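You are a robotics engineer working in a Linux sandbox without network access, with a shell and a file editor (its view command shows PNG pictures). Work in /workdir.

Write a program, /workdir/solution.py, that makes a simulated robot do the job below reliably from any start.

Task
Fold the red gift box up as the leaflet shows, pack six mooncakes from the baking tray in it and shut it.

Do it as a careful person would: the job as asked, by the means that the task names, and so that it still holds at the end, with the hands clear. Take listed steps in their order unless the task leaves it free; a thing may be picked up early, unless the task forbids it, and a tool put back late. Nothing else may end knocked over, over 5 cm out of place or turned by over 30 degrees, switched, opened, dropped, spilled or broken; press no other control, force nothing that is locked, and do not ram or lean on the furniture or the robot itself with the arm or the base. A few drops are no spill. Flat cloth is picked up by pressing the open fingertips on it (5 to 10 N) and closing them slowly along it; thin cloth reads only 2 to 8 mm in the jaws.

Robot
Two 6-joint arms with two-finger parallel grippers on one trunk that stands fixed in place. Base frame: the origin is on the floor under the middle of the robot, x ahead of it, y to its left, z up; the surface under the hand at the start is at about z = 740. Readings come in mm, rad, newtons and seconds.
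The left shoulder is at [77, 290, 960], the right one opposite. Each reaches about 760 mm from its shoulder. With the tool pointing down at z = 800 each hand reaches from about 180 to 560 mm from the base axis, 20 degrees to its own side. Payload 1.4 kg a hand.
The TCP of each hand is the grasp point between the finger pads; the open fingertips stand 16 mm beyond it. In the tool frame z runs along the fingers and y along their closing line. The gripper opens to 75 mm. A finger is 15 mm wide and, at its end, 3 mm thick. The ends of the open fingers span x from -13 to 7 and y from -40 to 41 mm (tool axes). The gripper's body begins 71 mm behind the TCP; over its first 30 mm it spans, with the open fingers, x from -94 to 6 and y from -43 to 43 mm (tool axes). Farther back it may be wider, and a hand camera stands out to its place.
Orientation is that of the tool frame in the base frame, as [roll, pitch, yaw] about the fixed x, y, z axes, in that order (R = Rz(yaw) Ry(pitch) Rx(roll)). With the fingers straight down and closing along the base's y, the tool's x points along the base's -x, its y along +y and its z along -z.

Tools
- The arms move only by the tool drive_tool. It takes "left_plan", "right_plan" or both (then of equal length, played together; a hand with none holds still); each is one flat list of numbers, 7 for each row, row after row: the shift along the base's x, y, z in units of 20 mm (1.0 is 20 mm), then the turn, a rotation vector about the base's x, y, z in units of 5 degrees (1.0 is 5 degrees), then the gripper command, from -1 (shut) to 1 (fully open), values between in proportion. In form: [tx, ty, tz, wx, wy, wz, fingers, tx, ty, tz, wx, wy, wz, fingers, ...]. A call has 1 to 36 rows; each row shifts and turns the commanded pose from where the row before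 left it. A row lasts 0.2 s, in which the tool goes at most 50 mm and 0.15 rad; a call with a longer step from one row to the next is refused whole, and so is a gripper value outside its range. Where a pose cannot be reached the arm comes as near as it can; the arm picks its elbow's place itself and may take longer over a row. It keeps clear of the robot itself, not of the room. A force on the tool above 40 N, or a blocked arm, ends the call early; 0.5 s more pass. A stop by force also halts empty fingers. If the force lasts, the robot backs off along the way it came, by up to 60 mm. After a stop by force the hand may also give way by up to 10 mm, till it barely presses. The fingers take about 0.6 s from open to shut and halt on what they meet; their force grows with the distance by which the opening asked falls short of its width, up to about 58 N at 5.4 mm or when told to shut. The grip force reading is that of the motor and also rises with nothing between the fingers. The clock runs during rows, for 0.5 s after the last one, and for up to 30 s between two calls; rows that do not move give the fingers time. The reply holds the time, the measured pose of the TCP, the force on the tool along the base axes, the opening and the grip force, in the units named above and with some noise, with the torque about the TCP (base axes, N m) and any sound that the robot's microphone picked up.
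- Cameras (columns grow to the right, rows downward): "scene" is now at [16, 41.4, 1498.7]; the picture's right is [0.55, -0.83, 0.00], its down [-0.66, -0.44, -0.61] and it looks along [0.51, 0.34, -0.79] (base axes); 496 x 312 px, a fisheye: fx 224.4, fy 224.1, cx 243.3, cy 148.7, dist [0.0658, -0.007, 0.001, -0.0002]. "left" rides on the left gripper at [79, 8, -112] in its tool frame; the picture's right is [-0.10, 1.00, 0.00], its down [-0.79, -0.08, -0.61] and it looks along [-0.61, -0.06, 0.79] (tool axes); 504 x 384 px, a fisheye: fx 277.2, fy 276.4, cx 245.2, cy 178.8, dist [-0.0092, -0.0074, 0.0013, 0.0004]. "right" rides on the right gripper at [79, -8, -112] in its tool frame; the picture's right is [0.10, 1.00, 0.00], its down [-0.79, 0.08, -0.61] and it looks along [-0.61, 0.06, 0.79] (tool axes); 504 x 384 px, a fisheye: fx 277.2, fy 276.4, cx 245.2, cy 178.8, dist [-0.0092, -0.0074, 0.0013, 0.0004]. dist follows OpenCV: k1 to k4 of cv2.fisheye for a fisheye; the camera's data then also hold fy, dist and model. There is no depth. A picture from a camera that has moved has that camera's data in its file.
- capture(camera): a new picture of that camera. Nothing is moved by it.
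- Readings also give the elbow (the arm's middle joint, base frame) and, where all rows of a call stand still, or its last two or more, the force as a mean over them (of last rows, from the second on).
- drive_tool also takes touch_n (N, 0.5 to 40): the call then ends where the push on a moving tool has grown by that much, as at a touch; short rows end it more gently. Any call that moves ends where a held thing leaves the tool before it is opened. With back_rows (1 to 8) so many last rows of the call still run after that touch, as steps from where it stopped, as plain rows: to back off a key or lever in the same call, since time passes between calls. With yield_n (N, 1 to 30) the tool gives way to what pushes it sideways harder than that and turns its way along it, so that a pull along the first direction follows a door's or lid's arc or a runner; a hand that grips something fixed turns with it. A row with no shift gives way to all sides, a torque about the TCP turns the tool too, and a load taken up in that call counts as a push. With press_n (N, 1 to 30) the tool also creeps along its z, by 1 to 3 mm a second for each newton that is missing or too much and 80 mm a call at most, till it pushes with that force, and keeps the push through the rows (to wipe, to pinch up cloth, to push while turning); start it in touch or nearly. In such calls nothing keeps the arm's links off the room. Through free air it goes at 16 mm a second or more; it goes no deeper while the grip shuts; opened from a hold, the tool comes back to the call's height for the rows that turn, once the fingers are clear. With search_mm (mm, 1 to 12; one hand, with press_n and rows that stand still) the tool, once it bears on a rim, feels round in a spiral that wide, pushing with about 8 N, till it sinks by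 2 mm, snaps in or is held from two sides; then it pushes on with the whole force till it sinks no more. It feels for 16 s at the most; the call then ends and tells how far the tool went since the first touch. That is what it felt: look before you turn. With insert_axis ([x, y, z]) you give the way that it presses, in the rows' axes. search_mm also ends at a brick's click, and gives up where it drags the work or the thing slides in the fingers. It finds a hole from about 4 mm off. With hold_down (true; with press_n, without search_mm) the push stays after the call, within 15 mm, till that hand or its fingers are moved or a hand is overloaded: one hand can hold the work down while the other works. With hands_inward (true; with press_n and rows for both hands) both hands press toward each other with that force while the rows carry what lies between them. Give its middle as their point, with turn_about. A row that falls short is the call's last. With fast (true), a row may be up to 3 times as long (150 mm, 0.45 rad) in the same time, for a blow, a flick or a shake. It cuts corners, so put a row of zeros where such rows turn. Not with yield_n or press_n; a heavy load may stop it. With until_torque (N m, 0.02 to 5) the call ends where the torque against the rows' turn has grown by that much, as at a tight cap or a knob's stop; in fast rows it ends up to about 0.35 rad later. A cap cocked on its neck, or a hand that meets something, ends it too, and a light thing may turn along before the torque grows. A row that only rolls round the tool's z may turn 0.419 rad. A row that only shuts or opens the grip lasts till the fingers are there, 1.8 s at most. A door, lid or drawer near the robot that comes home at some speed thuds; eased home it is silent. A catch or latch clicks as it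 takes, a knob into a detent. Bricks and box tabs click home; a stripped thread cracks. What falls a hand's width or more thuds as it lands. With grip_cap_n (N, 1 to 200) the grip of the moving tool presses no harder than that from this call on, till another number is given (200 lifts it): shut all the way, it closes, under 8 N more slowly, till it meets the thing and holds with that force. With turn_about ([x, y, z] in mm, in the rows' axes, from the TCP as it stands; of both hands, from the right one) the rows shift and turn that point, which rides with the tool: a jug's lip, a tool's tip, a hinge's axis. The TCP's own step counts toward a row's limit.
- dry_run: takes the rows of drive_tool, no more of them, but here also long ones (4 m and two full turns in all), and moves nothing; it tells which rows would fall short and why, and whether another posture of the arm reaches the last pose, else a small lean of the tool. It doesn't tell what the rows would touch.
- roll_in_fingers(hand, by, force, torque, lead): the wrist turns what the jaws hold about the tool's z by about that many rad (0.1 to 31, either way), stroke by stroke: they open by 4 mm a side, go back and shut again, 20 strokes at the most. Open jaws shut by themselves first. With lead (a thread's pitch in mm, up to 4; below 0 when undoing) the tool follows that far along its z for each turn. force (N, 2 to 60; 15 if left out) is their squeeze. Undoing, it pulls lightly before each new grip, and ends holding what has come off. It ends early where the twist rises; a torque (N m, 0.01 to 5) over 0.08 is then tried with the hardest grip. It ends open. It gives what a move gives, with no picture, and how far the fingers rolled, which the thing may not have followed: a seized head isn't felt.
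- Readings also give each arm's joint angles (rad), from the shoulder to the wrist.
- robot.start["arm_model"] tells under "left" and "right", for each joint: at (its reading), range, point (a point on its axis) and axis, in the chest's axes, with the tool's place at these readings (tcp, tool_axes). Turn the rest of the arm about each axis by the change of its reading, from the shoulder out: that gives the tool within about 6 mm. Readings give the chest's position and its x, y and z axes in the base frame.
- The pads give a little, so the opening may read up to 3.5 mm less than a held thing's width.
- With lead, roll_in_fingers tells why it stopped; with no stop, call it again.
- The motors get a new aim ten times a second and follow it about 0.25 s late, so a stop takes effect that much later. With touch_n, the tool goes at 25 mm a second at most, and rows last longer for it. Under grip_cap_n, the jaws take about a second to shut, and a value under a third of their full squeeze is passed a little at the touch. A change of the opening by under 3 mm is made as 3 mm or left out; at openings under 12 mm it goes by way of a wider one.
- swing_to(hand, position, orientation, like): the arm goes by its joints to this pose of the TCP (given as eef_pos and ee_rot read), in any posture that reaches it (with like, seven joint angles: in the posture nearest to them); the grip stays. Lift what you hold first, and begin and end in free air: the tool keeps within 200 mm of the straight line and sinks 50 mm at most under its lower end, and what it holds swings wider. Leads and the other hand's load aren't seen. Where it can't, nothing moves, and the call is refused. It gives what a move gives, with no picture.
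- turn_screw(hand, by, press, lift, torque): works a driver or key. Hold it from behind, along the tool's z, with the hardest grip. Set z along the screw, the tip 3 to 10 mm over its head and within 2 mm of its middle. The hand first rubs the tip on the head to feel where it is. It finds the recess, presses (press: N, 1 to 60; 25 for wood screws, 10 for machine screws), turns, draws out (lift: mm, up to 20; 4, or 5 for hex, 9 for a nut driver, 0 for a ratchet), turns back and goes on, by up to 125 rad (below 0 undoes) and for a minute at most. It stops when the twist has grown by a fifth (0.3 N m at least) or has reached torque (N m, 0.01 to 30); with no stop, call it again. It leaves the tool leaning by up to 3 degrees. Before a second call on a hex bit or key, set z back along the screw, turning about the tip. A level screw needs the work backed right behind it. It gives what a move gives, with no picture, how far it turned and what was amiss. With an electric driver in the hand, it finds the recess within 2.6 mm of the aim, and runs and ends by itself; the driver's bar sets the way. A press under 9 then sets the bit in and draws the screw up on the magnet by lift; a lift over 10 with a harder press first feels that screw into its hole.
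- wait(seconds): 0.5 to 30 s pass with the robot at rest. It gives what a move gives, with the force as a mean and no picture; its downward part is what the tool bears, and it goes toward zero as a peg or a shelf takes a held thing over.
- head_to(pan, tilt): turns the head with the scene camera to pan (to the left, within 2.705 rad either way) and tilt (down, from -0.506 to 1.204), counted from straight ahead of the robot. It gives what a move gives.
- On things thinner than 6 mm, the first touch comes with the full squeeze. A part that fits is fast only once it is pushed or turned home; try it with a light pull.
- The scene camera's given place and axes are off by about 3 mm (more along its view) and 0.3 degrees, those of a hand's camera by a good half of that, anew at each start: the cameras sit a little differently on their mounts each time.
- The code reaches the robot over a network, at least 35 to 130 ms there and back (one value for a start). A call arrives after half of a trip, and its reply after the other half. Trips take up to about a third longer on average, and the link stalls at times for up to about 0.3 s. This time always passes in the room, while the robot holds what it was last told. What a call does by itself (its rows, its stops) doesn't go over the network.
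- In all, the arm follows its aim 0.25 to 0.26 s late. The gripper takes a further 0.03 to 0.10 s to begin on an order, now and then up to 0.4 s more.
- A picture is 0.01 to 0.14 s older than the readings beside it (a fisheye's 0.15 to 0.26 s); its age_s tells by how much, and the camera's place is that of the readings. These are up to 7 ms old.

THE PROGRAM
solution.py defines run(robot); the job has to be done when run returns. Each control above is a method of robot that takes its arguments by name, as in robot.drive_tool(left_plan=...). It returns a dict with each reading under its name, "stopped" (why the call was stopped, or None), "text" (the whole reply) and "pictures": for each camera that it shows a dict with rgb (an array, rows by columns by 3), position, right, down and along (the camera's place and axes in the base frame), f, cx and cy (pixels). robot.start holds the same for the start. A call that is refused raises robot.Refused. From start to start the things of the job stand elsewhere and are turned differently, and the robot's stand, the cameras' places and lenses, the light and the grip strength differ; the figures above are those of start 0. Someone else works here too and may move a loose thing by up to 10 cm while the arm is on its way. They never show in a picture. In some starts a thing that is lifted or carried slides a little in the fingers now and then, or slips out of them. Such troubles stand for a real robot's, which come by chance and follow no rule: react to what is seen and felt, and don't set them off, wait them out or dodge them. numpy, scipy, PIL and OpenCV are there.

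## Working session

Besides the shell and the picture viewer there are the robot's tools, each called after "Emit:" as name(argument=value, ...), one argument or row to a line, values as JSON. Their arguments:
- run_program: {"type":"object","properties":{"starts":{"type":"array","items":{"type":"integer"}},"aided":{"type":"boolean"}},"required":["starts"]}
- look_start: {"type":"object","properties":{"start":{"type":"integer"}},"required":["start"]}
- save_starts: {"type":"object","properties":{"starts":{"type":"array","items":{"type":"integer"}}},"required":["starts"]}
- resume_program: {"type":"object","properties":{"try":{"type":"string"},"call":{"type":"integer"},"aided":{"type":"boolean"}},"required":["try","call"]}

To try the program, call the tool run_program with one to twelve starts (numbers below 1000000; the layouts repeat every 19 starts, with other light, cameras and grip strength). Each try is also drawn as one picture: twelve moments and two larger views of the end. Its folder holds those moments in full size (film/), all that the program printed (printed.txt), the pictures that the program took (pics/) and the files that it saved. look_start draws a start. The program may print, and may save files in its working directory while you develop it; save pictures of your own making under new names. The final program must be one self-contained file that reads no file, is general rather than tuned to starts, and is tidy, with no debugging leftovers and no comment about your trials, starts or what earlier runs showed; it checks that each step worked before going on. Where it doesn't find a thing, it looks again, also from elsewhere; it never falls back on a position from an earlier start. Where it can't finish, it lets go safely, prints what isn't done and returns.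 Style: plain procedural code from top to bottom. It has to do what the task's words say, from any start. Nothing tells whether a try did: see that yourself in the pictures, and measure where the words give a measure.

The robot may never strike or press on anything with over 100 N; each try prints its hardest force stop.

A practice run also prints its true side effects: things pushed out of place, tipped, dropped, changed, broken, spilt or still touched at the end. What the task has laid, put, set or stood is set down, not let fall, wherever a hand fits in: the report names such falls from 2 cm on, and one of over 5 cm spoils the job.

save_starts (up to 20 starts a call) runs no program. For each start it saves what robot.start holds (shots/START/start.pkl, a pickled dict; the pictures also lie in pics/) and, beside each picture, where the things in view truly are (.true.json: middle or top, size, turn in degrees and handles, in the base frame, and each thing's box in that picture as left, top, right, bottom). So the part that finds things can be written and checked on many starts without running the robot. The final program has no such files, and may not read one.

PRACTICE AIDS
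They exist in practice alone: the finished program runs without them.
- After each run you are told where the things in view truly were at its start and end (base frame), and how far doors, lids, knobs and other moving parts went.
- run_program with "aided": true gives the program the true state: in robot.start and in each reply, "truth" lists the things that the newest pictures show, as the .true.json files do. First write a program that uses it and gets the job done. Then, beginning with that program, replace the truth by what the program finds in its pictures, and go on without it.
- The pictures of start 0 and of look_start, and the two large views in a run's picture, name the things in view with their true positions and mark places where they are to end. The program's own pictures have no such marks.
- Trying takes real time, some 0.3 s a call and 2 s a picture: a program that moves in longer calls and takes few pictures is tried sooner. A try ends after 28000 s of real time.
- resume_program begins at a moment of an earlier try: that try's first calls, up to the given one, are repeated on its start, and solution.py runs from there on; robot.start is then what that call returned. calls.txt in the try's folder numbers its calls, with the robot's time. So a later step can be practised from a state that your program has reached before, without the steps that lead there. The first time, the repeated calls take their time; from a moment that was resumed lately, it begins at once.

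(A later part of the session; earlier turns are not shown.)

```bash
cd /workdir/src; wc -l *.py build.sh; cat build.sh; cat p1_base.py p2_belief.py
```

```text
    65 dev.py
   234 p1_base.py
   109 p2_belief.py
   144 p3_move.py
   393 p4_vision.py
   262 p5_plan.py
   435 p6_strokes.py
   152 p7_steps.py
    29 x1.py
    20 x10.py
    30 x11.py
    21 x12.py
    12 x13.py
    26 x14.py
    14 x2.py
    23 x3.py
    11 x4.py
    27 x5.py
    14 x6.py
    23 x7.py
    16 x8.py
     4 x9.py
    73 xc.py
     2 build.sh
  2139 total
#!/bin/bash
cd /workdir/src; cat p1_base.py p2_belief.py p3_move.py p4_vision.py $( ls p[5-8]_*.py 2>/dev/null ) dev.py "$@" > ../solution.py; python3 -m py_compile ../solution.py
"""Fold the red gift box, pack six mooncakes from the tray in it and shut it.

Lengths are in mm.  The box frame has its origin on the table under the middle of the box's
floor, u (x) toward the lid, v (y) to the left and z up.  Poses are 4 x 4 matrices.
"""
from functools import partial
from itertools import repeat
from types import SimpleNamespace

import cv2
import numpy as np
from scipy.ndimage import gaussian_filter, map_coordinates
from scipy.spatial.distance import cdist
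from scipy.spatial.transform import Rotation

HANDS = ("left", "right")
TABLE = 740.0
X, Y, Z = np.eye(3)


class Failed(Exception):
    """A step did not work out and cannot be repaired."""


# ---------------------------------------------------------------- geometry

def unit(v):
    v = np.asarray(v, float)
    return v / (np.linalg.norm(v, axis=-1, keepdims=True) + 1e-12)


def turn(axis, degrees):
    """Rotation matrix about a unit axis."""
    x, y, z = axis
    k = np.array([[0, -z, y], [z, 0, -x], [-y, x, 0]])
    a = np.radians(degrees)
    return np.eye(3) + np.sin(a) * k + (1 - np.cos(a)) * k @ k


def from_rotvec(w):
    """Rotation matrix of a rotation vector given in degrees."""
    return turn(unit(w), np.linalg.norm(w))


def to_rotvec(rot):
    """Rotation vector of a matrix, in degrees."""
    s = np.array([rot[2, 1] - rot[1, 2], rot[0, 2] - rot[2, 0], rot[1, 0] - rot[0, 1]]) / 2
    c = (np.trace(rot) - 1) / 2
    if c < -0.9:
        return Rotation.from_matrix(rot).as_rotvec(degrees=True)
    return unit(s) * np.degrees(np.arctan2(np.linalg.norm(s), c))


def pose(rot=np.eye(3), place=(0, 0, 0)):
    t = np.eye(4)
    t[:3, :3], t[:3, 3] = rot, place
    return t


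def inverse(t):
    return pose(t[:3, :3].T, -t[:3, :3].T @ t[:3, 3])


def carry(t, points):
    return np.asarray(points, float) @ t[:3, :3].T + t[:3, 3]


def about(point, axis, degrees):
    """The motion that turns about the line through a point."""
    rot = turn(axis, degrees)
    return pose(rot, point - rot @ point)


def shifted(t, by):
    return pose(t[:3, :3], t[:3, 3] + by)


def nudged(t, step):
    """Shift a pose by step[:3] and turn it about its own origin by step[3:]."""
    return pose(from_rotvec(step[3:]) @ t[:3, :3], t[:3, 3] + step[:3])


def difference(a, b):
    """The step that nudges pose b into pose a."""
    return np.r_[a[:3, 3] - b[:3, 3], to_rotvec(a[:3, :3] @ b[:3, :3].T)]


# ---------------------------------------------------------------- the arms

JOINTS = [0, 1, 3, 4, 5, 6]
TIP = 16.0
DOWN = np.diag([-1.0, 1.0, -1.0])
SHOULDER, UPPER_ARM, FOREARM, CRANK, WRIST, HAND, HAND_SIDE = 20.0, 264.0, 245.0, 60.0, 74.0, 166.3, 44.0


def arm_from(hand, model, chest):
    """An arm with all its joints at zero: a point and the axis of each joint, and the tool's pose."""
    s = 1 if hand == "left" else -1
    base = np.array([*model["point"][0][:2], model["point"][1][2]]) + chest
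    links = [0 * X, SHOULDER * X, UPPER_ARM * Z, FOREARM * Z - CRANK * X, WRIST * Z, 0 * X]
    points = base + np.cumsum(links, 0)
    return SimpleNamespace(side=s, base=base, range=np.degrees(model["range"])[JOINTS], points=points,
                           axes=np.array([-s * Z, Y, Y, Y, -s * X, Y]),
                           tool=pose(turn(X, 90 * s), points[5] + (HAND_SIDE, -s * HAND, 0)))


def chain(arm, q):
    """Tool pose, and a point and the axis of each joint, at joint angles q (degrees)."""
    rot, shift = np.eye(3), np.zeros(3)
    points, axes = np.empty((6, 3)), np.empty((6, 3))
    for i in range(6):
        points[i], axes[i] = rot @ arm.points[i] + shift, rot @ arm.axes[i]
        rot = rot @ turn(arm.axes[i], q[i])
        shift = points[i] - rot @ arm.points[i]
    return pose(rot, shift) @ arm.tool, points, axes


def joints_for(arm, tool):
    """Joint angles for a tool pose or an array of them.  They may lie outside the joints' ranges."""
    x, z = tool[..., :3, 0], tool[..., :3, 2]
    wrist = tool[..., :3, 3] - HAND * z - HAND_SIDE * x - arm.base
    out = unit(wrist * (1, 1, 0))
    pitch = np.arctan2((z * out).sum(-1), z[..., 2]) % (2 * np.pi)
    swing = np.arccos(np.clip(-arm.side * (z * np.cross(Z, out)).sum(-1), -1, 1))
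    up = np.cos(pitch)[..., None] * out - np.sin(pitch)[..., None] * Z
    roll = np.arctan2(-arm.side * (np.cross(up, x) * z).sum(-1), (up * x).sum(-1))
    ahead, high = (wrist * out).sum(-1) - SHOULDER - WRIST * np.sin(pitch), wrist[..., 2] - WRIST * np.cos(pitch)
    fore = np.hypot(FOREARM, CRANK)
    c = (ahead ** 2 + high ** 2 - UPPER_ARM ** 2 - fore ** 2) / (2 * UPPER_ARM * fore)
    bend = np.arccos(np.clip(c, -1, 1)) - np.maximum(c - 1, 0)
    shoulder = np.arctan2(ahead, high) - np.arctan2(fore * np.sin(bend), UPPER_ARM + fore * np.cos(bend))
    elbow = bend + np.arctan2(CRANK, FOREARM)
    pan = -arm.side * np.arctan2(out[..., 1], out[..., 0])
    return np.degrees(np.stack([pan, shoulder, elbow, pitch - shoulder - elbow, swing, roll], -1))


def slack(arm, q):
    """By how many degrees the joints stay off their stops, and the elbow off a stretched arm."""
    low = np.maximum(arm.range[:, 0], (-180, -180, 25, -180, 10, -180))
    high = np.minimum(arm.range[:, 1], (180, 180, 180, 180, 170, 180))
    return np.minimum(q - low, high - q).min(-1)


def weight_on_joints(tool, points, axes):
    """Rough torque of the arm's own weight about each joint, N m."""
    centres = [(points[1] + points[2]) / 2, (points[2] + points[3]) / 2, points[4], (points[5] + tool[:3, 3]) / 2]
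    torque = np.zeros(6)
    for centre, mass, last in zip(centres, (1.4, 1.0, 0.8, 0.8), (2, 3, 4, 6)):
        arm = centre - points[:last]
        torque[:last] -= 9.81e-3 * mass * (axes[:last, 0] * arm[:, 1] - axes[:last, 1] * arm[:, 0])
    return torque


# What an arm's readings hide: joint offsets, sag, play, an offset of the tool, an offset of the
# whole arm, the seat of the camera, and a remainder that changes from pose to pose.
OFFSET, SAG, PLAY, TOOL, STAND, SEAT, REST = (slice(6 * i, 6 * i + 6) for i in range(7))
ARM_SPREAD = np.r_[1.2, 1, 1.5, 2, 1.2, 2,  0, 0.06, 0.12, 0.5, 0.5, 0.5,  [0.08] * 6,  3, 3, 4, 0.3, 0.3, 0.8,
                   3, 3, 3, 0.3, 0.5, 0.3,  1.5, 1.5, 1.5, 0.2, 0.2, 0.2,  0.7, 0.7, 0.5, 0.12, 0.12, 0.12]
ARM_USUAL = np.zeros(42)
ARM_USUAL[SAG] = 0, 0.06, 0.05, 0.5, 0.6, 0.6


def true_tool(arm, q, read, sense, hidden):
    """Where the tool really is when it reads so, its joints having last turned in this sense."""
    tool, points, axes = chain(arm, q)
    bent = chain(arm, q + hidden[OFFSET] + hidden[SAG] * weight_on_joints(tool, points, axes) + hidden[PLAY] * sense)[0]
    real = nudged(read, difference(bent, tool)) @ nudged(np.eye(4), hidden[TOOL])
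    middle = np.array([350, 130, TABLE])
    real = shifted(nudged(np.eye(4), hidden[STAND]) @ shifted(real, -middle), middle)
    return nudged(real, hidden[REST])


def gripper_parts(gap):
    """Convex pieces of the gripper in the tool frame: two fingers in two pieces each, body, wrist, camera."""
    def slab(x0, x1, y0, y1, z):
        return [(x, y, z) for x in (x0, x1) for y in (y0, y1)]
    parts = []
    for s in (1, -1):
        y = s * gap / 2
        knuckle = slab(-28, 6, y, y + s * 7, -13)
        parts.append(slab(-6, 6, y, y + s * 2, TIP) + knuckle)
        parts.append(knuckle + slab(-62, 6, y, y + s * 22, -50) + slab(-94, 6, y, y + s * 23, -70))
    parts.append(slab(-94, 6, -43, 43, -62) + slab(-94, 6, -43, 43, -95))
    parts.append(slab(-78, -10, -34, 34, -95) + slab(-78, -10, -34, 34, -200))
    parts.append(slab(64, 98, -22, 22, -100) + slab(64, 98, -22, 22, -135) + slab(-15, -10, -6, 6, -130))
    return [np.array(p, float) for p in parts]


# ---------------------------------------------------------------- the box

CARD = 3.0


def both_ways(half):
    return half + [(u, -v) for u, v in half[::-1]]


def blank_panels():
    """Each panel of the flat blank: its parent, a point and the axis of its crease, its outline."""
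    panels = {
        "floor": (None, (0, 0), Y, both_ways([(-76.5, 101.5), (76.5, 101.5)])),
        "front": ("floor", (-76.5, 0), Y, both_ways([(-125.5, 103), (-76.5, 103)])),
        "top": ("front", (-125.5, 0), Y, both_ways([(-132.4, 99), (-125.5, 99)])),
        "inner": ("top", (-132.4, 0), Y, both_ways([(-179, 38.5), (-182, 39.5), (-182, 71), (-179, 73), (-179, 96.3), (-132.4, 99)])),
        "back": ("floor", (76.5, 0), -Y, both_ways([(76.5, 102), (125.7, 102)])),
        "lid": ("back", (125.7, 0), -Y, both_ways([(125.7, 97), (270, 97)])),
        "flap": ("lid", (270, 0), -Y, both_ways([(270, 91.8), (311, 81)])),
    }
    for name, s in (("left", 1), ("right", -1)):
        sided = {
            "side": ("floor", (0, 101.5), s * X, [(-73.3, 101.5), (-73.3, 151.2), (73.3, 151.2), (73.3, 101.5)]),
            "front ear": (name + " side", (-73.3, 127), Y, [(-73.3, 105), (-132.3, 105), (-132.3, 139.5), (-110, 149.2), (-73.3, 149.2)]),
            "back ear": (name + " side", (73.3, 127), -Y, [(73.3, 105), (73.3, 149.2), (108, 149.2), (130.4, 139.5), (130.4, 105)]),
            "wing": ("lid", (198, 97), s * X, [(132.5, 97), (133.5, 102), (139.4, 110.7), (147.5, 120.2), (162, 130.4),
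                                               (178.7, 138.6), (247.4, 138.6), (263.5, 97)]),
        }
        for part, (parent, (u, v), axis, outline) in sided.items():
            panels[f"{name} {part}"] = (parent, (u, s * v), axis, [(a, s * b) for a, b in outline][::s])
    return {name: SimpleNamespace(parent=parent, pivot=np.array([*pivot, CARD / 2]), axis=axis, outline=np.array(outline, float))
            for name, (parent, pivot, axis, outline) in panels.items()}


PANELS = blank_panels()
CREASES = list(PANELS)[1:]


def panel_poses(angles):
    """For each panel, the motion from the flat blank to its place, with creases bent by these angles."""
    poses = {"floor": np.eye(4)}
    for name in CREASES:
        p = PANELS[name]
        poses[name] = poses[p.parent] @ about(p.pivot, p.axis, angles.get(name, 0.0))
    return poses


# ---------------------------------------------------------------- what the program knows

# One Gaussian belief holds the box's pose, its creases, the seat of the head's camera and what
# each arm's readings hide.  Every picture refines it.
BOX, BENDS, HEAD = slice(0, 6), slice(6, 20), slice(20, 26)
ARMS = {"left": slice(26, 68), "right": slice(68, 110)}
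SHAPE = ["x", "y", "z", "roll", "pitch", "yaw", *CREASES]
S = SimpleNamespace()
FLEX = 0.09


def begin(robot):
    S.robot, S.now = robot, robot.start
    S.arm = {h: arm_from(h, robot.start["arm_model"][h], np.array(robot.start["chest position"])) for h in HANDS}
    S.aim = {h: read_pose(h) for h in HANDS}
    S.gap = {h: S.now[h + "_finger_gap"] for h in HANDS}
    S.sense = {h: np.zeros(6) for h in HANDS}
    S.goal = {h: None for h in HANDS}
    S.blocks, S.things, S.cakes, S.clicks = {}, {}, {}, 0
    S.mean = np.r_[350, 150, TABLE, np.zeros(23), ARM_USUAL, ARM_USUAL]
    S.cov = np.diag(np.r_[100, 100, 0.05, 0.01, 0.01, 45, [0.3] * 14, 2.5, 2.5, 4, 0.3, 0.3, 0.3, ARM_SPREAD, ARM_SPREAD] ** 2)


def read_pose(hand):
    return pose(Rotation.from_euler("xyz", S.now[hand + "_ee_rot"]).as_matrix(), S.now[hand + "_eef_pos"])


def read_joints(hand):
    return joints_for(S.arm[hand], read_pose(hand))


def tool_pose(hand):
    """The true pose of the tool.  Under load the links flex by a share of what the joints give."""
    arm, q = S.arm[hand], read_joints(hand)
    strain = joints_for(arm, S.aim[hand]) - q
    strain -= np.clip(strain, -1, 1)
    flexed = nudged(read_pose(hand), difference(chain(arm, q - FLEX * strain)[0], chain(arm, q)[0]))
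    return true_tool(arm, q, flexed, S.sense[hand], S.mean[ARMS[hand]])


def box_pose(values=None):
    x, y, z, roll, pitch, yaw = S.mean[BOX] if values is None else values
    return pose(turn(Z, yaw) @ from_rotvec([roll, pitch, 0]), (x, y, z))


def bends():
    return dict(zip(CREASES, S.mean[BENDS]))


def expect(name, value, spread):
    """Replace one entry of the belief by a fresh guess."""
    index = SHAPE.index(name)
    S.cov[index, :] = S.cov[:, index] = 0
    S.mean[index], S.cov[index, index] = value, spread ** 2


def shape_with(changes):
    """The box's pose and creases as believed, but for these changes."""
    return np.array([changes.get(name, value) for name, value in zip(SHAPE, S.mean)])


def doubt(name, by):
    """Grow less sure of one entry of the belief, up to a limit."""
    index = SHAPE.index(name)
    S.cov[index, index] += np.clip(64 - S.cov[index, index], 0, by ** 2)


def box_may_have_moved(by):
    for name, spread in (("x", by), ("y", by), ("yaw", by / 2.5)):
        doubt(name, spread)


def take_reply(reply):
    """Note new readings.  The pose-dependent remainder of an arm's error fades as the arm moves."""
    before = {h: read_joints(h) for h in HANDS}
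    S.now = reply
    S.clicks += str(reply.get("heard")).count("click")
    for h in HANDS:
        moved = read_joints(h) - before[h]
        S.sense[h] = np.clip(S.sense[h] + moved / 0.3, -1, 1)
        keep = np.exp(-np.linalg.norm(moved) / 40)
        rest = np.arange(110)[ARMS[h]][REST]
        S.mean[rest] *= keep
        S.cov[rest, :] *= keep
        S.cov[:, rest] *= keep
        S.cov[rest, rest] += (1 - keep ** 2) * ARM_SPREAD[REST] ** 2


def learn(error, spread):
    """Update the belief by one measurement: error() tells how far the belief is off it."""
    mean, now = S.mean, error()
    slope = np.zeros(len(mean))
    for i, step in enumerate(0.05 * np.eye(len(mean))):
        S.mean = mean + step
        slope[i] = (error() - now) / 0.05
    gain = S.cov @ slope / (slope @ S.cov @ slope + spread ** 2)
    S.mean, S.cov = mean - gain * now, S.cov - np.outer(gain, slope @ S.cov)


def fingertips(hand):
    """The true corners of both fingers' ends."""
    half = S.now[hand + "_finger_gap"] / 2
    return carry(tool_pose(hand), [(x, s * y, TIP) for x in (-6, 6) for s in (1, -1) for y in (half, half + 2)])


def rests_on(hand, level):
    """Learn from a hand whose lowest fingertip bears on something this high above the table."""
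    learn(lambda: fingertips(hand)[:, 2].min() - TABLE - level, 0.8)
```

```bash
cd /workdir/src; cat p3_move.py
```

```text
# ---------------------------------------------------------------- moving

LAG = np.array([0.22, 0.72, 0.55, 0.6, 0.58, 0.45])      # degrees that friction holds each joint back
GIVE = np.array([0.72, 0.72, 0.72, 5.7, 5.7, 5.7])      # degrees that each joint yields per N m


def step_to(tool, gap=None, push=(0, 0, 0), speed=110, angles=None, then=None, cost=0, guessed=False, held=0):
    """A waypoint: true tool pose, opening, force to press with there (N), speed on the way (mm/s), the creases that
    have changed by then, a function of the hand to call on arrival, how ill the pose suits its purpose, and whether
    the force is only a guess at what it takes to get there."""
    return SimpleNamespace(tool=tool, gap=gap, push=np.array(push, float), speed=speed, angles=angles or {}, then=then,
                           cost=cost, guessed=guessed, width=max(gap or 0, held))


def joints_to_reach(hand, tool):
    """The joint readings at which the tool truly has this pose."""
    arm, hidden = S.arm[hand], S.mean[ARMS[hand]]
    q = joints_for(arm, tool)
    for _ in range(2):
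        read = chain(arm, q)[0]
        q = joints_for(arm, nudged(tool, difference(read, true_tool(arm, q, read, S.sense[hand], hidden))))
    return q


def aim_for(hand, q, sense, push):
    """The pose to command so that the soft arm comes to rest at q, pressing with this force."""
    arm = S.arm[hand]
    tool, points, axes = chain(arm, q)
    torque = np.cross(axes, carry(tool, TIP * Z) - points) @ push / 1000
    return within_range(arm, q + LAG * sense + (1 + FLEX) * GIVE * torque)


def within_range(arm, q):
    return chain(arm, np.clip(q, np.maximum(arm.range[:, 0] + 1.2, (-180, -180, 17, -180, -180, -180)), arm.range[:, 1] - 1.2))[0]


def rows_through(hand, waypoints, counts):
    """Commanded poses and openings, one for each row, along the waypoints."""
    last = S.goal[hand] or step_to(tool_pose(hand))
    q, sense, gap, rows = read_joints(hand), S.sense[hand].copy(), S.gap[hand], []
    for point, count in zip(waypoints, counts):
        step, gap_end = difference(point.tool, last.tool), gap if point.gap is None else point.gap
        for t in np.arange(1, count + 1) / count:
            before, q = q, joints_to_reach(hand, nudged(last.tool, t * step))
            sense = np.clip(sense + (q - before) / 0.15, -1, 1)
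            rows.append((aim_for(hand, q, sense, last.push + t * (point.push - last.push)), gap + t * (gap_end - gap)))
        last, gap = point, gap_end
    return rows


def send(rows, **options):
    """Play rows of commanded poses and openings, given for one hand or both."""
    steps = {}
    for hand, sequence in rows.items():
        poses = [S.aim[hand]] + [aim for aim, _ in sequence]
        steps[hand] = [difference(b, a) for a, b in zip(poses, poses[1:])]
    plans = {hand: [] for hand in rows}
    for i in range(len(next(iter(rows.values())))):
        pieces = int(max(max(np.linalg.norm(s[i][:3]) / 48, np.linalg.norm(s[i][3:]) / 8.3) for s in steps.values())) + 1
        for hand in rows:
            opening = np.clip(rows[hand][i][1] / 37.5 - 1, -1, 1)
            plans[hand] += [[*(steps[hand][i][:3] / 20 / pieces), *(steps[hand][i][3:] / 5 / pieces), opening]] * pieces
    for first in range(0, len(next(iter(plans.values()))), 36):
        reply = S.robot.drive_tool(**{h + "_plan": np.ravel(p[first:first + 36]).tolist() for h, p in plans.items()}, **options)
        take_reply(reply)
        if reply["stopped"] or "out of reach" in reply["text"]:
            for hand in HANDS if reply["stopped"] else rows:
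                S.aim[hand], S.goal[hand] = read_pose(hand), None
                S.gap[hand] = S.gap[hand] if reply[hand + "_grip_force"] > 2 else reply[hand + "_finger_gap"]
            trace("drive", reply, rows)  #D
            return False
        if first + 36 < len(next(iter(plans.values()))): S.calls += 1  #D
    for hand, sequence in rows.items():
        S.aim[hand], S.gap[hand] = sequence[-1]
    trace("drive", reply, rows)  #D
    return True


def move(paths, **options):
    """Take one hand or both through their waypoints, in step with each other."""
    counts = []
    for i in range(len(next(iter(paths.values())))):
        need = 1
        for hand, path in paths.items():
            last = path[i - 1] if i else S.goal[hand] or step_to(tool_pose(hand))
            step = difference(path[i].tool, last.tool)
            gap = next((p.gap for p in path[:i][::-1] if p.gap is not None), S.gap[hand])
            squeeze = 0 if path[i].gap is None else abs(path[i].gap - gap)
            far = max(np.linalg.norm(step[:3]), 3.2 * np.linalg.norm(step[3:]), squeeze, 2 * np.linalg.norm(path[i].push - last.push))
            need = max(need, int(np.ceil(far / (0.2 * path[i].speed))))
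        counts.append(need)
    rows = {hand: rows_through(hand, path, counts) for hand, path in paths.items()}
    for hand, path in paths.items():
        S.goal[hand] = path[-1]
    return send(rows, **options)


def allowed(hand, path):
    """Ask the robot whether it would play a path, with the other arm where it is."""
    aims = [S.aim[hand]] + [aim for aim, _ in rows_through(hand, path, [1] * len(path))][:36]
    rows = [[*(difference(b, a) / (20, 20, 20, 5, 5, 5)), -1] for a, b in zip(aims, aims[1:])]
    text = S.robot.dry_run(**{hand + "_plan": np.ravel(rows).tolist()})["text"]
    S.calls += 1  #D
    if "fall short" in text: log('DRY', text[:200])  #D
    return "fall short" not in text


def go(hand, *waypoints, **options):
    return move({hand: list(waypoints)}, **options)


def push_on(hand, point):
    """Go to a waypoint with nothing in the fingers.  Card that slips off them ends a call; then both hands take up
    their push again."""
    goals = {each: [S.goal[each]] for each in HANDS if S.goal[each]}
    arrived = go(hand, point)
    for _ in range(3):
        if not arrived and "left the tool" in (S.now["stopped"] or ""):
            arrived = move({**goals, hand: [point]})
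    return arrived


def settle(hand, tolerance=1.0, tries=4):
    """In free air: creep joint by joint until the tool is where it was sent."""
    arm, goal = S.arm[hand], S.goal[hand]
    for _ in range(tries):
        if np.linalg.norm(carry(tool_pose(hand), TIP * Z) - carry(goal.tool, TIP * Z)) < tolerance:
            return
        q = read_joints(hand)
        aimed = joints_for(arm, S.aim[hand])
        error = joints_to_reach(hand, goal.tool) - q
        lead = aimed - q
        against = np.maximum(0.7 * LAG - lead * np.sign(error), 0)
        ahead = aimed + np.where(np.abs(error) > 0.06, error + against * np.sign(error), 0)
        send({hand: [(within_range(arm, ahead), S.gap[hand])] * 2})


def anchor(hand):
    """In free air: make the arm's aim known again after a call was cut short."""
    take_reply(S.robot.swing_to(hand=hand, position=list(S.now[hand + "_eef_pos"]), orientation=list(S.now[hand + "_ee_rot"]),
                                like=list(S.now[hand + "_joint angles"])))
    S.calls += 1  #D
    S.aim[hand], S.goal[hand] = read_pose(hand), None
```

```bash
cd /workdir/src; cat p4_vision.py
```

```text
# ---------------------------------------------------------------- seeing

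def project(view, points):
    """Pixels of base-frame points in a fisheye picture."""
    q = (np.asarray(points, float) - view.pose[:3, 3]) @ view.pose[:3, :3]
    r = np.hypot(q[..., 0], q[..., 1]) + 1e-9
    a = np.arctan2(r, q[..., 2])
    d = a * np.polyval([*view.dist[::-1], 1], np.minimum(a, 1.6) ** 2) / r
    return view.centre + view.focal * q[..., :2] * d[..., None]


def rays(view, pixels):
    p = (np.asarray(pixels, float) - view.centre) / view.focal
    d = np.linalg.norm(p, axis=-1) + 1e-9
    a = d
    for _ in range(8):
        a = d / np.polyval([*view.dist[::-1], 1], a ** 2)
    return np.concatenate([p * (np.sin(a) / d)[..., None], np.cos(a)[..., None]], -1) @ view.pose[:3, :3].T


def on_level(view, pixels, z):
    r = rays(view, pixels)
    return view.pose[:3, 3] + r * ((z - view.pose[2, 3]) / np.minimum(r[..., 2], -1e-3))[..., None]


def camera_pose(view, mean):
    """Where the camera truly stood, under these values of the belief."""
    if view.name == "scene":
        return view.given @ nudged(np.eye(4), mean[HEAD])
    hidden = mean[ARMS[view.name]]
    tool = true_tool(S.arm[view.name], view.q, view.read, view.sense, hidden)
    return tool @ inverse(view.read) @ view.given @ nudged(np.eye(4), hidden[SEAT])


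def fill_hull(mask, view, corners):
    """Mark in a mask what a convex body covers."""
    t = np.linspace(0, 1, 5)[:, None, None, None]
    points = (corners[:, None] * t + corners[None] * (1 - t)).reshape(-1, 3)
    points = points[unit(points - view.pose[:3, 3]) @ view.pose[:3, 2] > 0.1]
    if len(points) > 3:
        cv2.fillConvexPoly(mask, cv2.convexHull(project(view, points).round().astype(np.int32)), 1)


def robot_mask(view):
    """The pixels that the robot itself may cover, and the lens's black corners."""
    mask = np.zeros(view.rgb.shape[:2], np.uint8)
    cube = np.array([(x, y, z) for x in (-1, 1) for y in (-1, 1) for z in (-1, 1)])
    for hand in HANDS:
        tool, parts = tool_pose(hand), gripper_parts(S.now[hand + "_finger_gap"])
        for part in parts[:-1] if hand == view.name else parts:
            fill_hull(mask, view, carry(tool, part))
        if hand != view.name:
            links = arm_spheres(hand, tool[None], 0)[0, len(HAND_RADII):]
            for a, b in zip(links, links[1:]):
                fill_hull(mask, view, np.vstack([a + 34 * cube, b + 34 * cube]))
    if view.name == "scene":
        for y in range(-350, 400, 100):
            fill_hull(mask, view, cube * (90, 50, 14) + (89, y, 848))
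    black = (cv2.blur(view.rgb.max(2), (3, 3)) < 10).astype(np.uint8)
    return cv2.dilate(mask | black, np.ones((5, 5) if view.name == "scene" else (9, 9), np.uint8)) > 0


def take_picture(name):
    """A picture with its camera's pose, a map of how red each pixel is, and the robot's mask."""
    reply = S.robot.capture(camera=name)
    shot = reply["pictures"][name]
    axes = Rotation.from_matrix(np.transpose([shot["right"], shot["down"], shot["along"]])).as_matrix()
    view = SimpleNamespace(name=name, rgb=np.asarray(shot["rgb"]), given=pose(axes, shot["position"]), dist=shot["dist"],
                           focal=np.array([shot["f"], shot["fy"]]), centre=np.array([shot["cx"], shot["cy"]]))
    if name != "scene":
        view.q, view.read, view.sense = read_joints(name), read_pose(name), S.sense[name].copy()
    view.pose = camera_pose(view, S.mean)
    view.smooth = gaussian_filter(view.rgb.astype(np.float32), (0.6, 0.6, 0))
    view.hidden = robot_mask(view)
    r, g, b = np.moveaxis(view.smooth, 2, 0)
    view.red = (r - g > 0.38 * r) & (r - g > 12) & (g - b < 0.5 * (r - g))
    view.warm = r - b > 0.25 * r + 2
    trace("picture", reply, view)  #D
    return view


def edge_samples():
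    """Points along the cut edges of the blank and its slots: panel, place and outward direction."""
    samples = []
    for index, panel in enumerate(PANELS.values()):
        outline = panel.outline
        for a, b in zip(outline, np.roll(outline, -1, 0)):
            length, along = np.linalg.norm(b - a), unit(b - a)
            for s in np.linspace(3, length - 3, int(length / 5)) if length > 8 else ():
                samples.append((index, *(a + s * along), -along[1], along[0]))
    samples = np.array(samples)
    return samples[:, 0].astype(int), samples[:, 1:3], samples[:, 3:5]


EDGE_PANEL, EDGE_PLACE, EDGE_OUT = edge_samples()


def placed_panels(box, angles):
    """The pose of each panel in the base frame, as one array."""
    return box_pose(box) @ np.array(list(panel_poses(dict(zip(CREASES, angles))).values()))


def box_silhouette(view, panels):
    """The box as it would look: for each pixel (at twice the resolution) whether card covers it."""
    mask = np.zeros(np.multiply(view.rgb.shape[:2], 2), np.uint8)
    t = np.linspace(0, 1, 8, endpoint=False)[None, :, None]
    for place, panel in zip(panels, PANELS.values()):
        rim = (panel.outline[:, None] * (1 - t) + np.roll(panel.outline, -1, 0)[:, None] * t).reshape(-1, 2)
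        for z in (0, CARD / 2, CARD):
            pixels = project(view, carry(place, np.c_[rim, np.full(len(rim), z)]))
            cv2.fillPoly(mask, [np.round(32 * pixels + 8).astype(np.int32)], 1, shift=4)
    return mask


def at_pixels(image, pixels, order=0, outside=0):
    return map_coordinates(image, [pixels[..., 1], pixels[..., 0]], order=order, cval=outside)


def outline_points(view, panels):
    """The edge samples that lie on the box's outline in this view: panel, place in it, pixel, outward normal."""
    places = panels[EDGE_PANEL]

    def pixel(flat, z):
        local = np.c_[flat, np.broadcast_to(z, len(flat))]
        return project(view, np.einsum("nij,nj->ni", places[:, :3, :3], local) + places[:, :3, 3])
    middle = pixel(EDGE_PLACE, CARD / 2)
    along = pixel(EDGE_PLACE + EDGE_OUT[:, ::-1] * (1, -1), CARD / 2) - middle
    normal = unit(along[:, ::-1] * (1, -1))
    normal *= np.sign(((pixel(EDGE_PLACE + EDGE_OUT, CARD / 2) - middle) * normal).sum(1))[:, None]
    z = np.where(((pixel(EDGE_PLACE, CARD) - middle) * normal).sum(1) > 0, CARD, 0)
    pixels = pixel(EDGE_PLACE, z)
    card = box_silhouette(view, panels)
    good = np.linalg.norm(along, axis=1) > 0.08
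    for s, covered in ((-1.5, 1), (1.5, 0), (3.5, 0)):
        good &= (at_pixels(card, 2 * (pixels + s * normal) + 0.5, outside=2) == covered)
        good &= at_pixels(view.hidden.view(np.uint8), pixels + s * normal, outside=1) == 0
    return EDGE_PANEL[good], np.c_[EDGE_PLACE, z][good], pixels[good], normal[good]


def find_edges(view, pixels, normals, reach):
    """Along each normal, the nearest place within reach where red card ends: offset, and whether found."""
    s = np.arange(-np.ceil(reach.max()) - 3, np.ceil(reach.max()) + 3.1, 0.5)
    line = pixels[:, None] + s[None, :, None] * normals[:, None]
    r, g, b = (at_pixels(view.smooth[..., i], line, 1, np.nan) for i in range(3))
    red, hidden = r - g, at_pixels(view.hidden.view(np.uint8), line, outside=1) > 0
    share = red / (r + 8)
    ends = (share[:, :-10] > 0.36) & (g - b < 0.5 * red)[:, :-10] & (red[:, 10:] < 0.45 * red[:, :-10]) & (share[:, 10:] < 0.27)
    ends &= ~hidden[:, 10:] & ~hidden[:, :-10] & (np.abs(s[5:-5]) <= reach[:, None])
    score = np.where(ends, np.nan_to_num(red[:, 4:-6] - red[:, 6:-4]) / (1 + (s[5:-5] / reach[:, None]) ** 2), 0)
    best = score.argmax(1)
    window = red[np.arange(len(best))[:, None], best[:, None] + np.arange(11)]
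    inside = (window - window[:, -1:]) / (window[:, :1] - window[:, -1:] + 1e-6)
    offset = s[best] - 0.25 + 0.5 * np.clip(inside, -0.2, 1.2).sum(1)
    return np.nan_to_num(offset), (score.max(1) > 0) & np.isfinite(offset)


def fit_box(view):
    """Fit camera pose, box pose and creases to the box's outline in a picture, starting from the belief."""
    view.pose = start = camera_pose(view, S.mean)
    link = np.zeros((26, 110))
    link[6:, :20] = np.eye(20)
    for i in np.arange(110)[HEAD if view.name == "scene" else ARMS[view.name]]:
        link[:6, i] = difference(camera_pose(view, S.mean + 0.1 * np.eye(110)[i]), start) / 0.1
    prior = link @ S.cov @ link.T + 1e-6 * np.eye(26)
    firm, spread, y = np.linalg.inv(prior), prior, np.zeros(26)

    def place(y):
        view.pose = nudged(start, y[:6])
        return placed_panels(S.mean[BOX] + y[6:12], S.mean[BENDS] + y[12:])
    for shrink in (1, 0.7, 0.5, 0.35, 0.2, 0.1, 0, 0):
        panel, local, pixels, normals = outline_points(view, place(y))
        if len(panel) < 12:
            view.pose = start
            return None
        jac = np.empty((len(panel), 26))
        for i in range(26):
            places = place(y + 0.05 * np.eye(26)[i])[panel]
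            moved = project(view, np.einsum("nij,nj->ni", places[:, :3, :3], local) + places[:, :3, 3])
            jac[:, i] = ((moved - pixels) * normals).sum(1) / 0.05
        unsure = np.sqrt(np.einsum("ni,ij,nj->n", jac, spread + shrink ** 2 * prior, jac))
        reach = np.clip(2.5 * unsure, 2.5, 40)
        offset, found = find_edges(view, pixels, normals, reach)
        step = np.zeros(26)
        for scale in (1, 0.5, 0.25, 0.15):
            weight = found / (1 + ((offset - jac @ step) / np.maximum(scale * reach, 0.5)) ** 2) ** 2
            information = (jac.T * weight) @ jac
            spread = np.linalg.inv(firm + information)
            step = spread @ (jac.T @ (weight * offset) - firm @ y)
        y = y + step
    place(y)
    agree = found & (np.abs(offset - jac @ step) < 1.2)
    return SimpleNamespace(y=y, gain=S.cov @ link.T @ firm, shrink=prior - spread, agree=agree, panel=panel,
                           pixels=pixels, surprise=y @ firm @ y)


def accept(fit):
    S.mean = S.mean + fit.gain @ fit.y
    S.cov = S.cov - fit.gain @ fit.shrink @ fit.gain.T
    S.cov = (S.cov + S.cov.T) / 2


def finger_rims(gap):
    """Points on the outline of both fingers as their own camera sees it (tool frame), and the way along it."""
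    rims = []
    for s in (1, -1):
        corners = np.array([(6, 22, -50), (6, 7, -13), (6, 1.7, TIP), (6, 0, TIP), (-6, 0, TIP), (-28, 0, -13)])
        corners = (corners + (0, gap / 2, 0)) * (1, s, 1)
        for i, count in ((0, 6), (1, 12), (4, 12)):
            a, b = corners[i], corners[i + 1]
            rims += [(a + t * (b - a), s * unit(b - a)) for t in np.linspace(0.15, 0.85, count)]
    return np.array(rims)[:, 0], np.array(rims)[:, 1]


def fit_fingers(view):
    """Learn how the camera sits on its hand from the fingers' outline against the red card."""
    index = np.arange(110)[ARMS[view.name]][SEAT]
    points, along = finger_rims(S.now[view.name + "_finger_gap"])
    prior, y, mount = S.cov[np.ix_(index, index)], np.zeros(6), inverse(view.read) @ view.given

    def pixels(y, points):
        lens = SimpleNamespace(**{**vars(view), "pose": mount @ nudged(np.eye(4), S.mean[index] + y)})
        return project(lens, points)
    bare = SimpleNamespace(smooth=view.smooth, hidden=np.zeros_like(view.hidden))
    for reach in (9, 5, 2.5):
        here = pixels(y, points)
        inward = unit((pixels(y, points + along) - here)[:, ::-1] * (1, -1))
        offset, found = find_edges(bare, here, inward, np.full(len(here), reach))
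        jac = np.transpose([((pixels(y + 0.05 * e, points) - here) * inward).sum(1) / 0.05 for e in np.eye(6)])
        weight = found / (1 + (2 * offset / reach) ** 2) ** 2
        spread = np.linalg.inv(np.linalg.inv(prior) + (jac.T * weight) @ jac)
        y = y + spread @ (jac.T @ (weight * offset) - np.linalg.solve(prior, y))
    if found.sum() > 15:
        accept(SimpleNamespace(y=y, gain=S.cov[:, index] @ np.linalg.inv(prior), shrink=prior - spread))


def search_box(view):
    """Roughly where on the table the box is, with its creases as believed, by the red area it covers."""
    small = view.red[::2, ::2].astype(np.float32) - 0.5
    small[view.hidden[::2, ::2]] = 0
    points = []
    for place, panel in zip(panel_poses(bends()).values(), PANELS.values()):
        low, high = panel.outline.min(0), panel.outline.max(0)
        grid = np.mgrid[low[0] + 4:high[0]:16, low[1] + 4:high[1]:16].reshape(2, -1).T
        grid = grid[[cv2.pointPolygonTest(panel.outline.astype(np.float32), tuple(p), False) > 0 for p in grid]]
        points.append(carry(place, np.c_[grid, np.zeros(len(grid))]))
    points = np.vstack(points)
    best = (-np.inf, None)
    places = np.mgrid[150:640:12, -150:480:12].reshape(2, -1).T
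    for yaw in range(-60, 110, 5):
        cloud = points @ turn(Z, yaw).T + TABLE * Z
        score = at_pixels(small, project(view, cloud[None] + np.c_[places, 0 * places[:, 0]][:, None]) / 2).sum(1)
        best = max(best, (score.max(), (*places[score.argmax()], yaw)))
    return dict(zip(("x", "y", "yaw"), best[1]))


def look(name):
    """Take a picture and learn from it.  Returns the share of the box's outline that is where the fit has it."""
    S.view = view = take_picture(name)
    if name != "scene" and S.now[name + "_finger_gap"] > 70:
        fit_fingers(view)
    fit = fit_box(view)
    trace("fit", fit, view)  #D
    if fit and fit.agree.mean() > 0.6:
        accept(fit)
    view.pose = camera_pose(view, S.mean)
    return fit.agree.mean() if fit else 1.0


def misfit(view, shape):
    """How many pixels tell against the box having this pose and these creases."""
    card = cv2.blur(25 * box_silhouette(view, placed_panels(shape[BOX], shape[BENDS])), (5, 5))[::2, ::2]
    return np.count_nonzero(np.where(card == 25, ~view.warm, (card == 0) & view.red) & ~view.hidden)


def suppose(view, belief, changes):
    """What becomes of a belief with these guesses put in and the box fitted anew, and how well it suits the picture."""
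    S.mean, S.cov = belief.mean.copy(), belief.cov.copy()
    for name, value in changes.items():
        expect(name, value, 5 if name == "yaw" else 10)
    fit = fit_box(view)
    if fit:
        accept(fit)
    view.pose = camera_pose(view, S.mean)
    return SimpleNamespace(mean=S.mean, cov=S.cov, misfit=misfit(view, S.mean), agreement=fit.agree.mean() if fit else 0, fit=fit)


def observe(*guesses):
    """With the hands at rest: find the box as it is, though it may have been moved or have sprung open.  The guesses
    are other states that its creases may be in.  Returns the share of its outline that was found."""
    S.view = view = take_picture("scene")
    prior = SimpleNamespace(mean=S.mean, cov=S.cov)
    best, changes = suppose(view, prior, {}), {}
    for _ in range(3):
        if best.agreement > 0.97:
            break
        S.mean, options = best.mean, list(guesses)
        if best.agreement < 0.85:
            options.append(search_box(view))
        options.append(min(({name: angle} for name in CREASES for angle in range(0, 121, 10)), key=lambda c: misfit(view, shape_with(c))))
        trial, option = min(((suppose(view, prior, {**changes, **o}), o) for o in options), key=lambda pair: pair[0].misfit)
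        log('   alt', best.misfit, round(best.agreement, 2), '->', trial.misfit, round(trial.agreement, 2), option)  #D
        if trial.misfit > best.misfit - 20:
            break
        best, changes = trial, {**changes, **option}
    S.mean, S.cov = (best.mean, best.cov) if best.agreement > 0.6 else (prior.mean, prior.cov)
    view.pose = camera_pose(view, S.mean)
    trace("seen", best.fit, view)  #D
    return best.agreement


CAKE_WIDTH, CAKE_HEIGHT = 49.0, 25.0
AROUND = np.array([turn(Z, a)[0] for a in range(0, 360, 15)])


def cake_scores(view, orange, feet):
    """How well the orange pixels show the outline of a cake that stands on each of these points."""
    ring = feet[:, None] + 24 * AROUND
    far = ((ring - view.pose[:3, 3]) * AROUND).sum(-1) > 0
    inner, outer, top = (at_pixels(orange, project(view, feet[:, None] + radius * AROUND + height * Z), 1, np.nan)
                         for radius, height in ((19, CAKE_HEIGHT * far[..., None]), (28, CAKE_HEIGHT * far[..., None]), (12, CAKE_HEIGHT)))
    edge = inner * (1 - outer)
    seen = np.isfinite(edge).sum(1)
    return np.where(seen > 14, np.nansum(edge, 1) / (seen + 1) * np.nan_to_num(top, nan=0.8).mean(1) ** 2, 0)


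def find_cakes(view):
    """The points on which mooncakes stand."""
    r, g, b = np.moveaxis(view.smooth, 2, 0)
    hue = (g - b) / (r - b + 1e-3)
    warm = (r - b > 0.4 * r + 4) & (hue > 0.24)
    yellow = cv2.blur((warm & (hue > 0.63)).astype(np.float32), (7, 7)) > 0.5
    orange = np.where(view.hidden, np.nan, warm).astype(np.float32)
    feet = np.mgrid[130:800:5, -450:550:5, TABLE + 3.5:TABLE + 4].reshape(3, -1).T
    feet = feet[at_pixels(orange * ~yellow, project(view, feet + CAKE_HEIGHT * Z)) == 1]
    scores, cakes = cake_scores(view, orange, feet), []
    while len(feet) and scores.max() > 0.4:
        near = feet[scores.argmax()] + np.mgrid[-7:8, -7:8, 0:1].reshape(3, -1).T
        weights = cake_scores(view, orange, near)
        cakes.append(np.average(near, 0, np.maximum(weights - 0.85 * weights.max(), 0)))
        scores[np.linalg.norm(feet - cakes[-1], axis=1) < 42] = 0
    return cakes


def leaflet_place(across, up):
    """A point of the leaflet, which leans back on its foot, in the frame of that foot."""
    return np.array([across, 0.45 * up - 96, 0.89 * up])


DRAWINGS = [(w, h) for w in (-150, -50, 50, 150) for h in (142, 230)] + [(-102, 48), (102, 48)]
INKED = [leaflet_place(w + a, h + b) for w, h in DRAWINGS for a, b in ((-20, -6), (20, 6), (0, 14), (0, -14))]
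PLAIN = ([leaflet_place(w, h) for w in range(-200, 201, 50) for h in (98, 186, 280)]
         + [leaflet_place(w, h) for w in range(-200, 201, 100) for h in (120, 165, 210, 255)]
         + [leaflet_place(w, h) for w in (-185, -20, 20, 185) for h in (25, 65)])


def find_leaflet(views):
    """The pose of the leaflet's foot, found by its ten red drawings, or None."""
    inks = []
    for view in views:
        red = (view.smooth[..., 0] - view.smooth[..., 1]) / (view.smooth[..., 0] + 8)
        box = cv2.dilate(box_silhouette(view, placed_panels(S.mean[BOX], S.mean[BENDS]))[::2, ::2], np.ones((15, 15), np.uint8))
        inks.append(np.where(view.hidden | (box > 0), np.nan, np.clip((red - np.median(red) - 0.08) / 0.1, 0, 1)))

    def best_of(places, yaw):
        score = 0
        for view, ink in zip(views, inks):
            inked, plain = (at_pixels(ink, project(view, points @ turn(Z, yaw).T + places[:, None]), outside=np.nan) for points in (INKED, PLAIN))
            score = score + np.nansum(2 * inked - 1, 1) - np.nansum(plain, 1)
        return score.max(), yaw, tuple(places[score.argmax()])
    anywhere, around = np.mgrid[100:900:14, 300:900:14, TABLE:TABLE + 1].reshape(3, -1).T, np.mgrid[-15:16:3, -15:16:3, 0:1].reshape(3, -1).T
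    rough = sorted(best_of(anywhere, yaw) for yaw in range(-120, -15, 6))[-4:]
    score, yaw, place = max(best_of(place + around, yaw + more) for _, yaw, place in rough for more in (-3, -1, 1, 3))
    log('leaflet', round(score, 2), np.array(place[:2]), yaw)  #D
    return pose(turn(Z, yaw), place) if score > 10 else None


def note_leaflet(foot):
    board = foot @ pose(turn(X, -27), leaflet_place(0, 150)) @ pose(place=10 * Y)
    S.things["leaflet"], S.things["leaflet's foot"] = block(board, (440, 40, 320)), block(foot, (440, 210, 8))


def note_tray(cakes):
    """The tray lies under the two rows of cakes."""
    middle = np.mean(cakes, 0)
    along = np.linalg.svd(np.subtract(cakes, middle))[2][0]
    S.things["tray"] = block(pose(np.column_stack([along, np.cross(Z, along), Z]), middle + 2.5 * Z), (270, 190, 12))


def note_cakes(cakes):
    S.things = {name: thing for name, thing in S.things.items() if name not in S.cakes}
    S.cakes = {f"cake {i}": foot for i, foot in enumerate(cakes)}
    S.things.update({name: block(pose(place=foot + CAKE_HEIGHT / 2 * Z), (CAKE_WIDTH, CAKE_WIDTH, CAKE_HEIGHT), True) for name, foot in S.cakes.items()})
```

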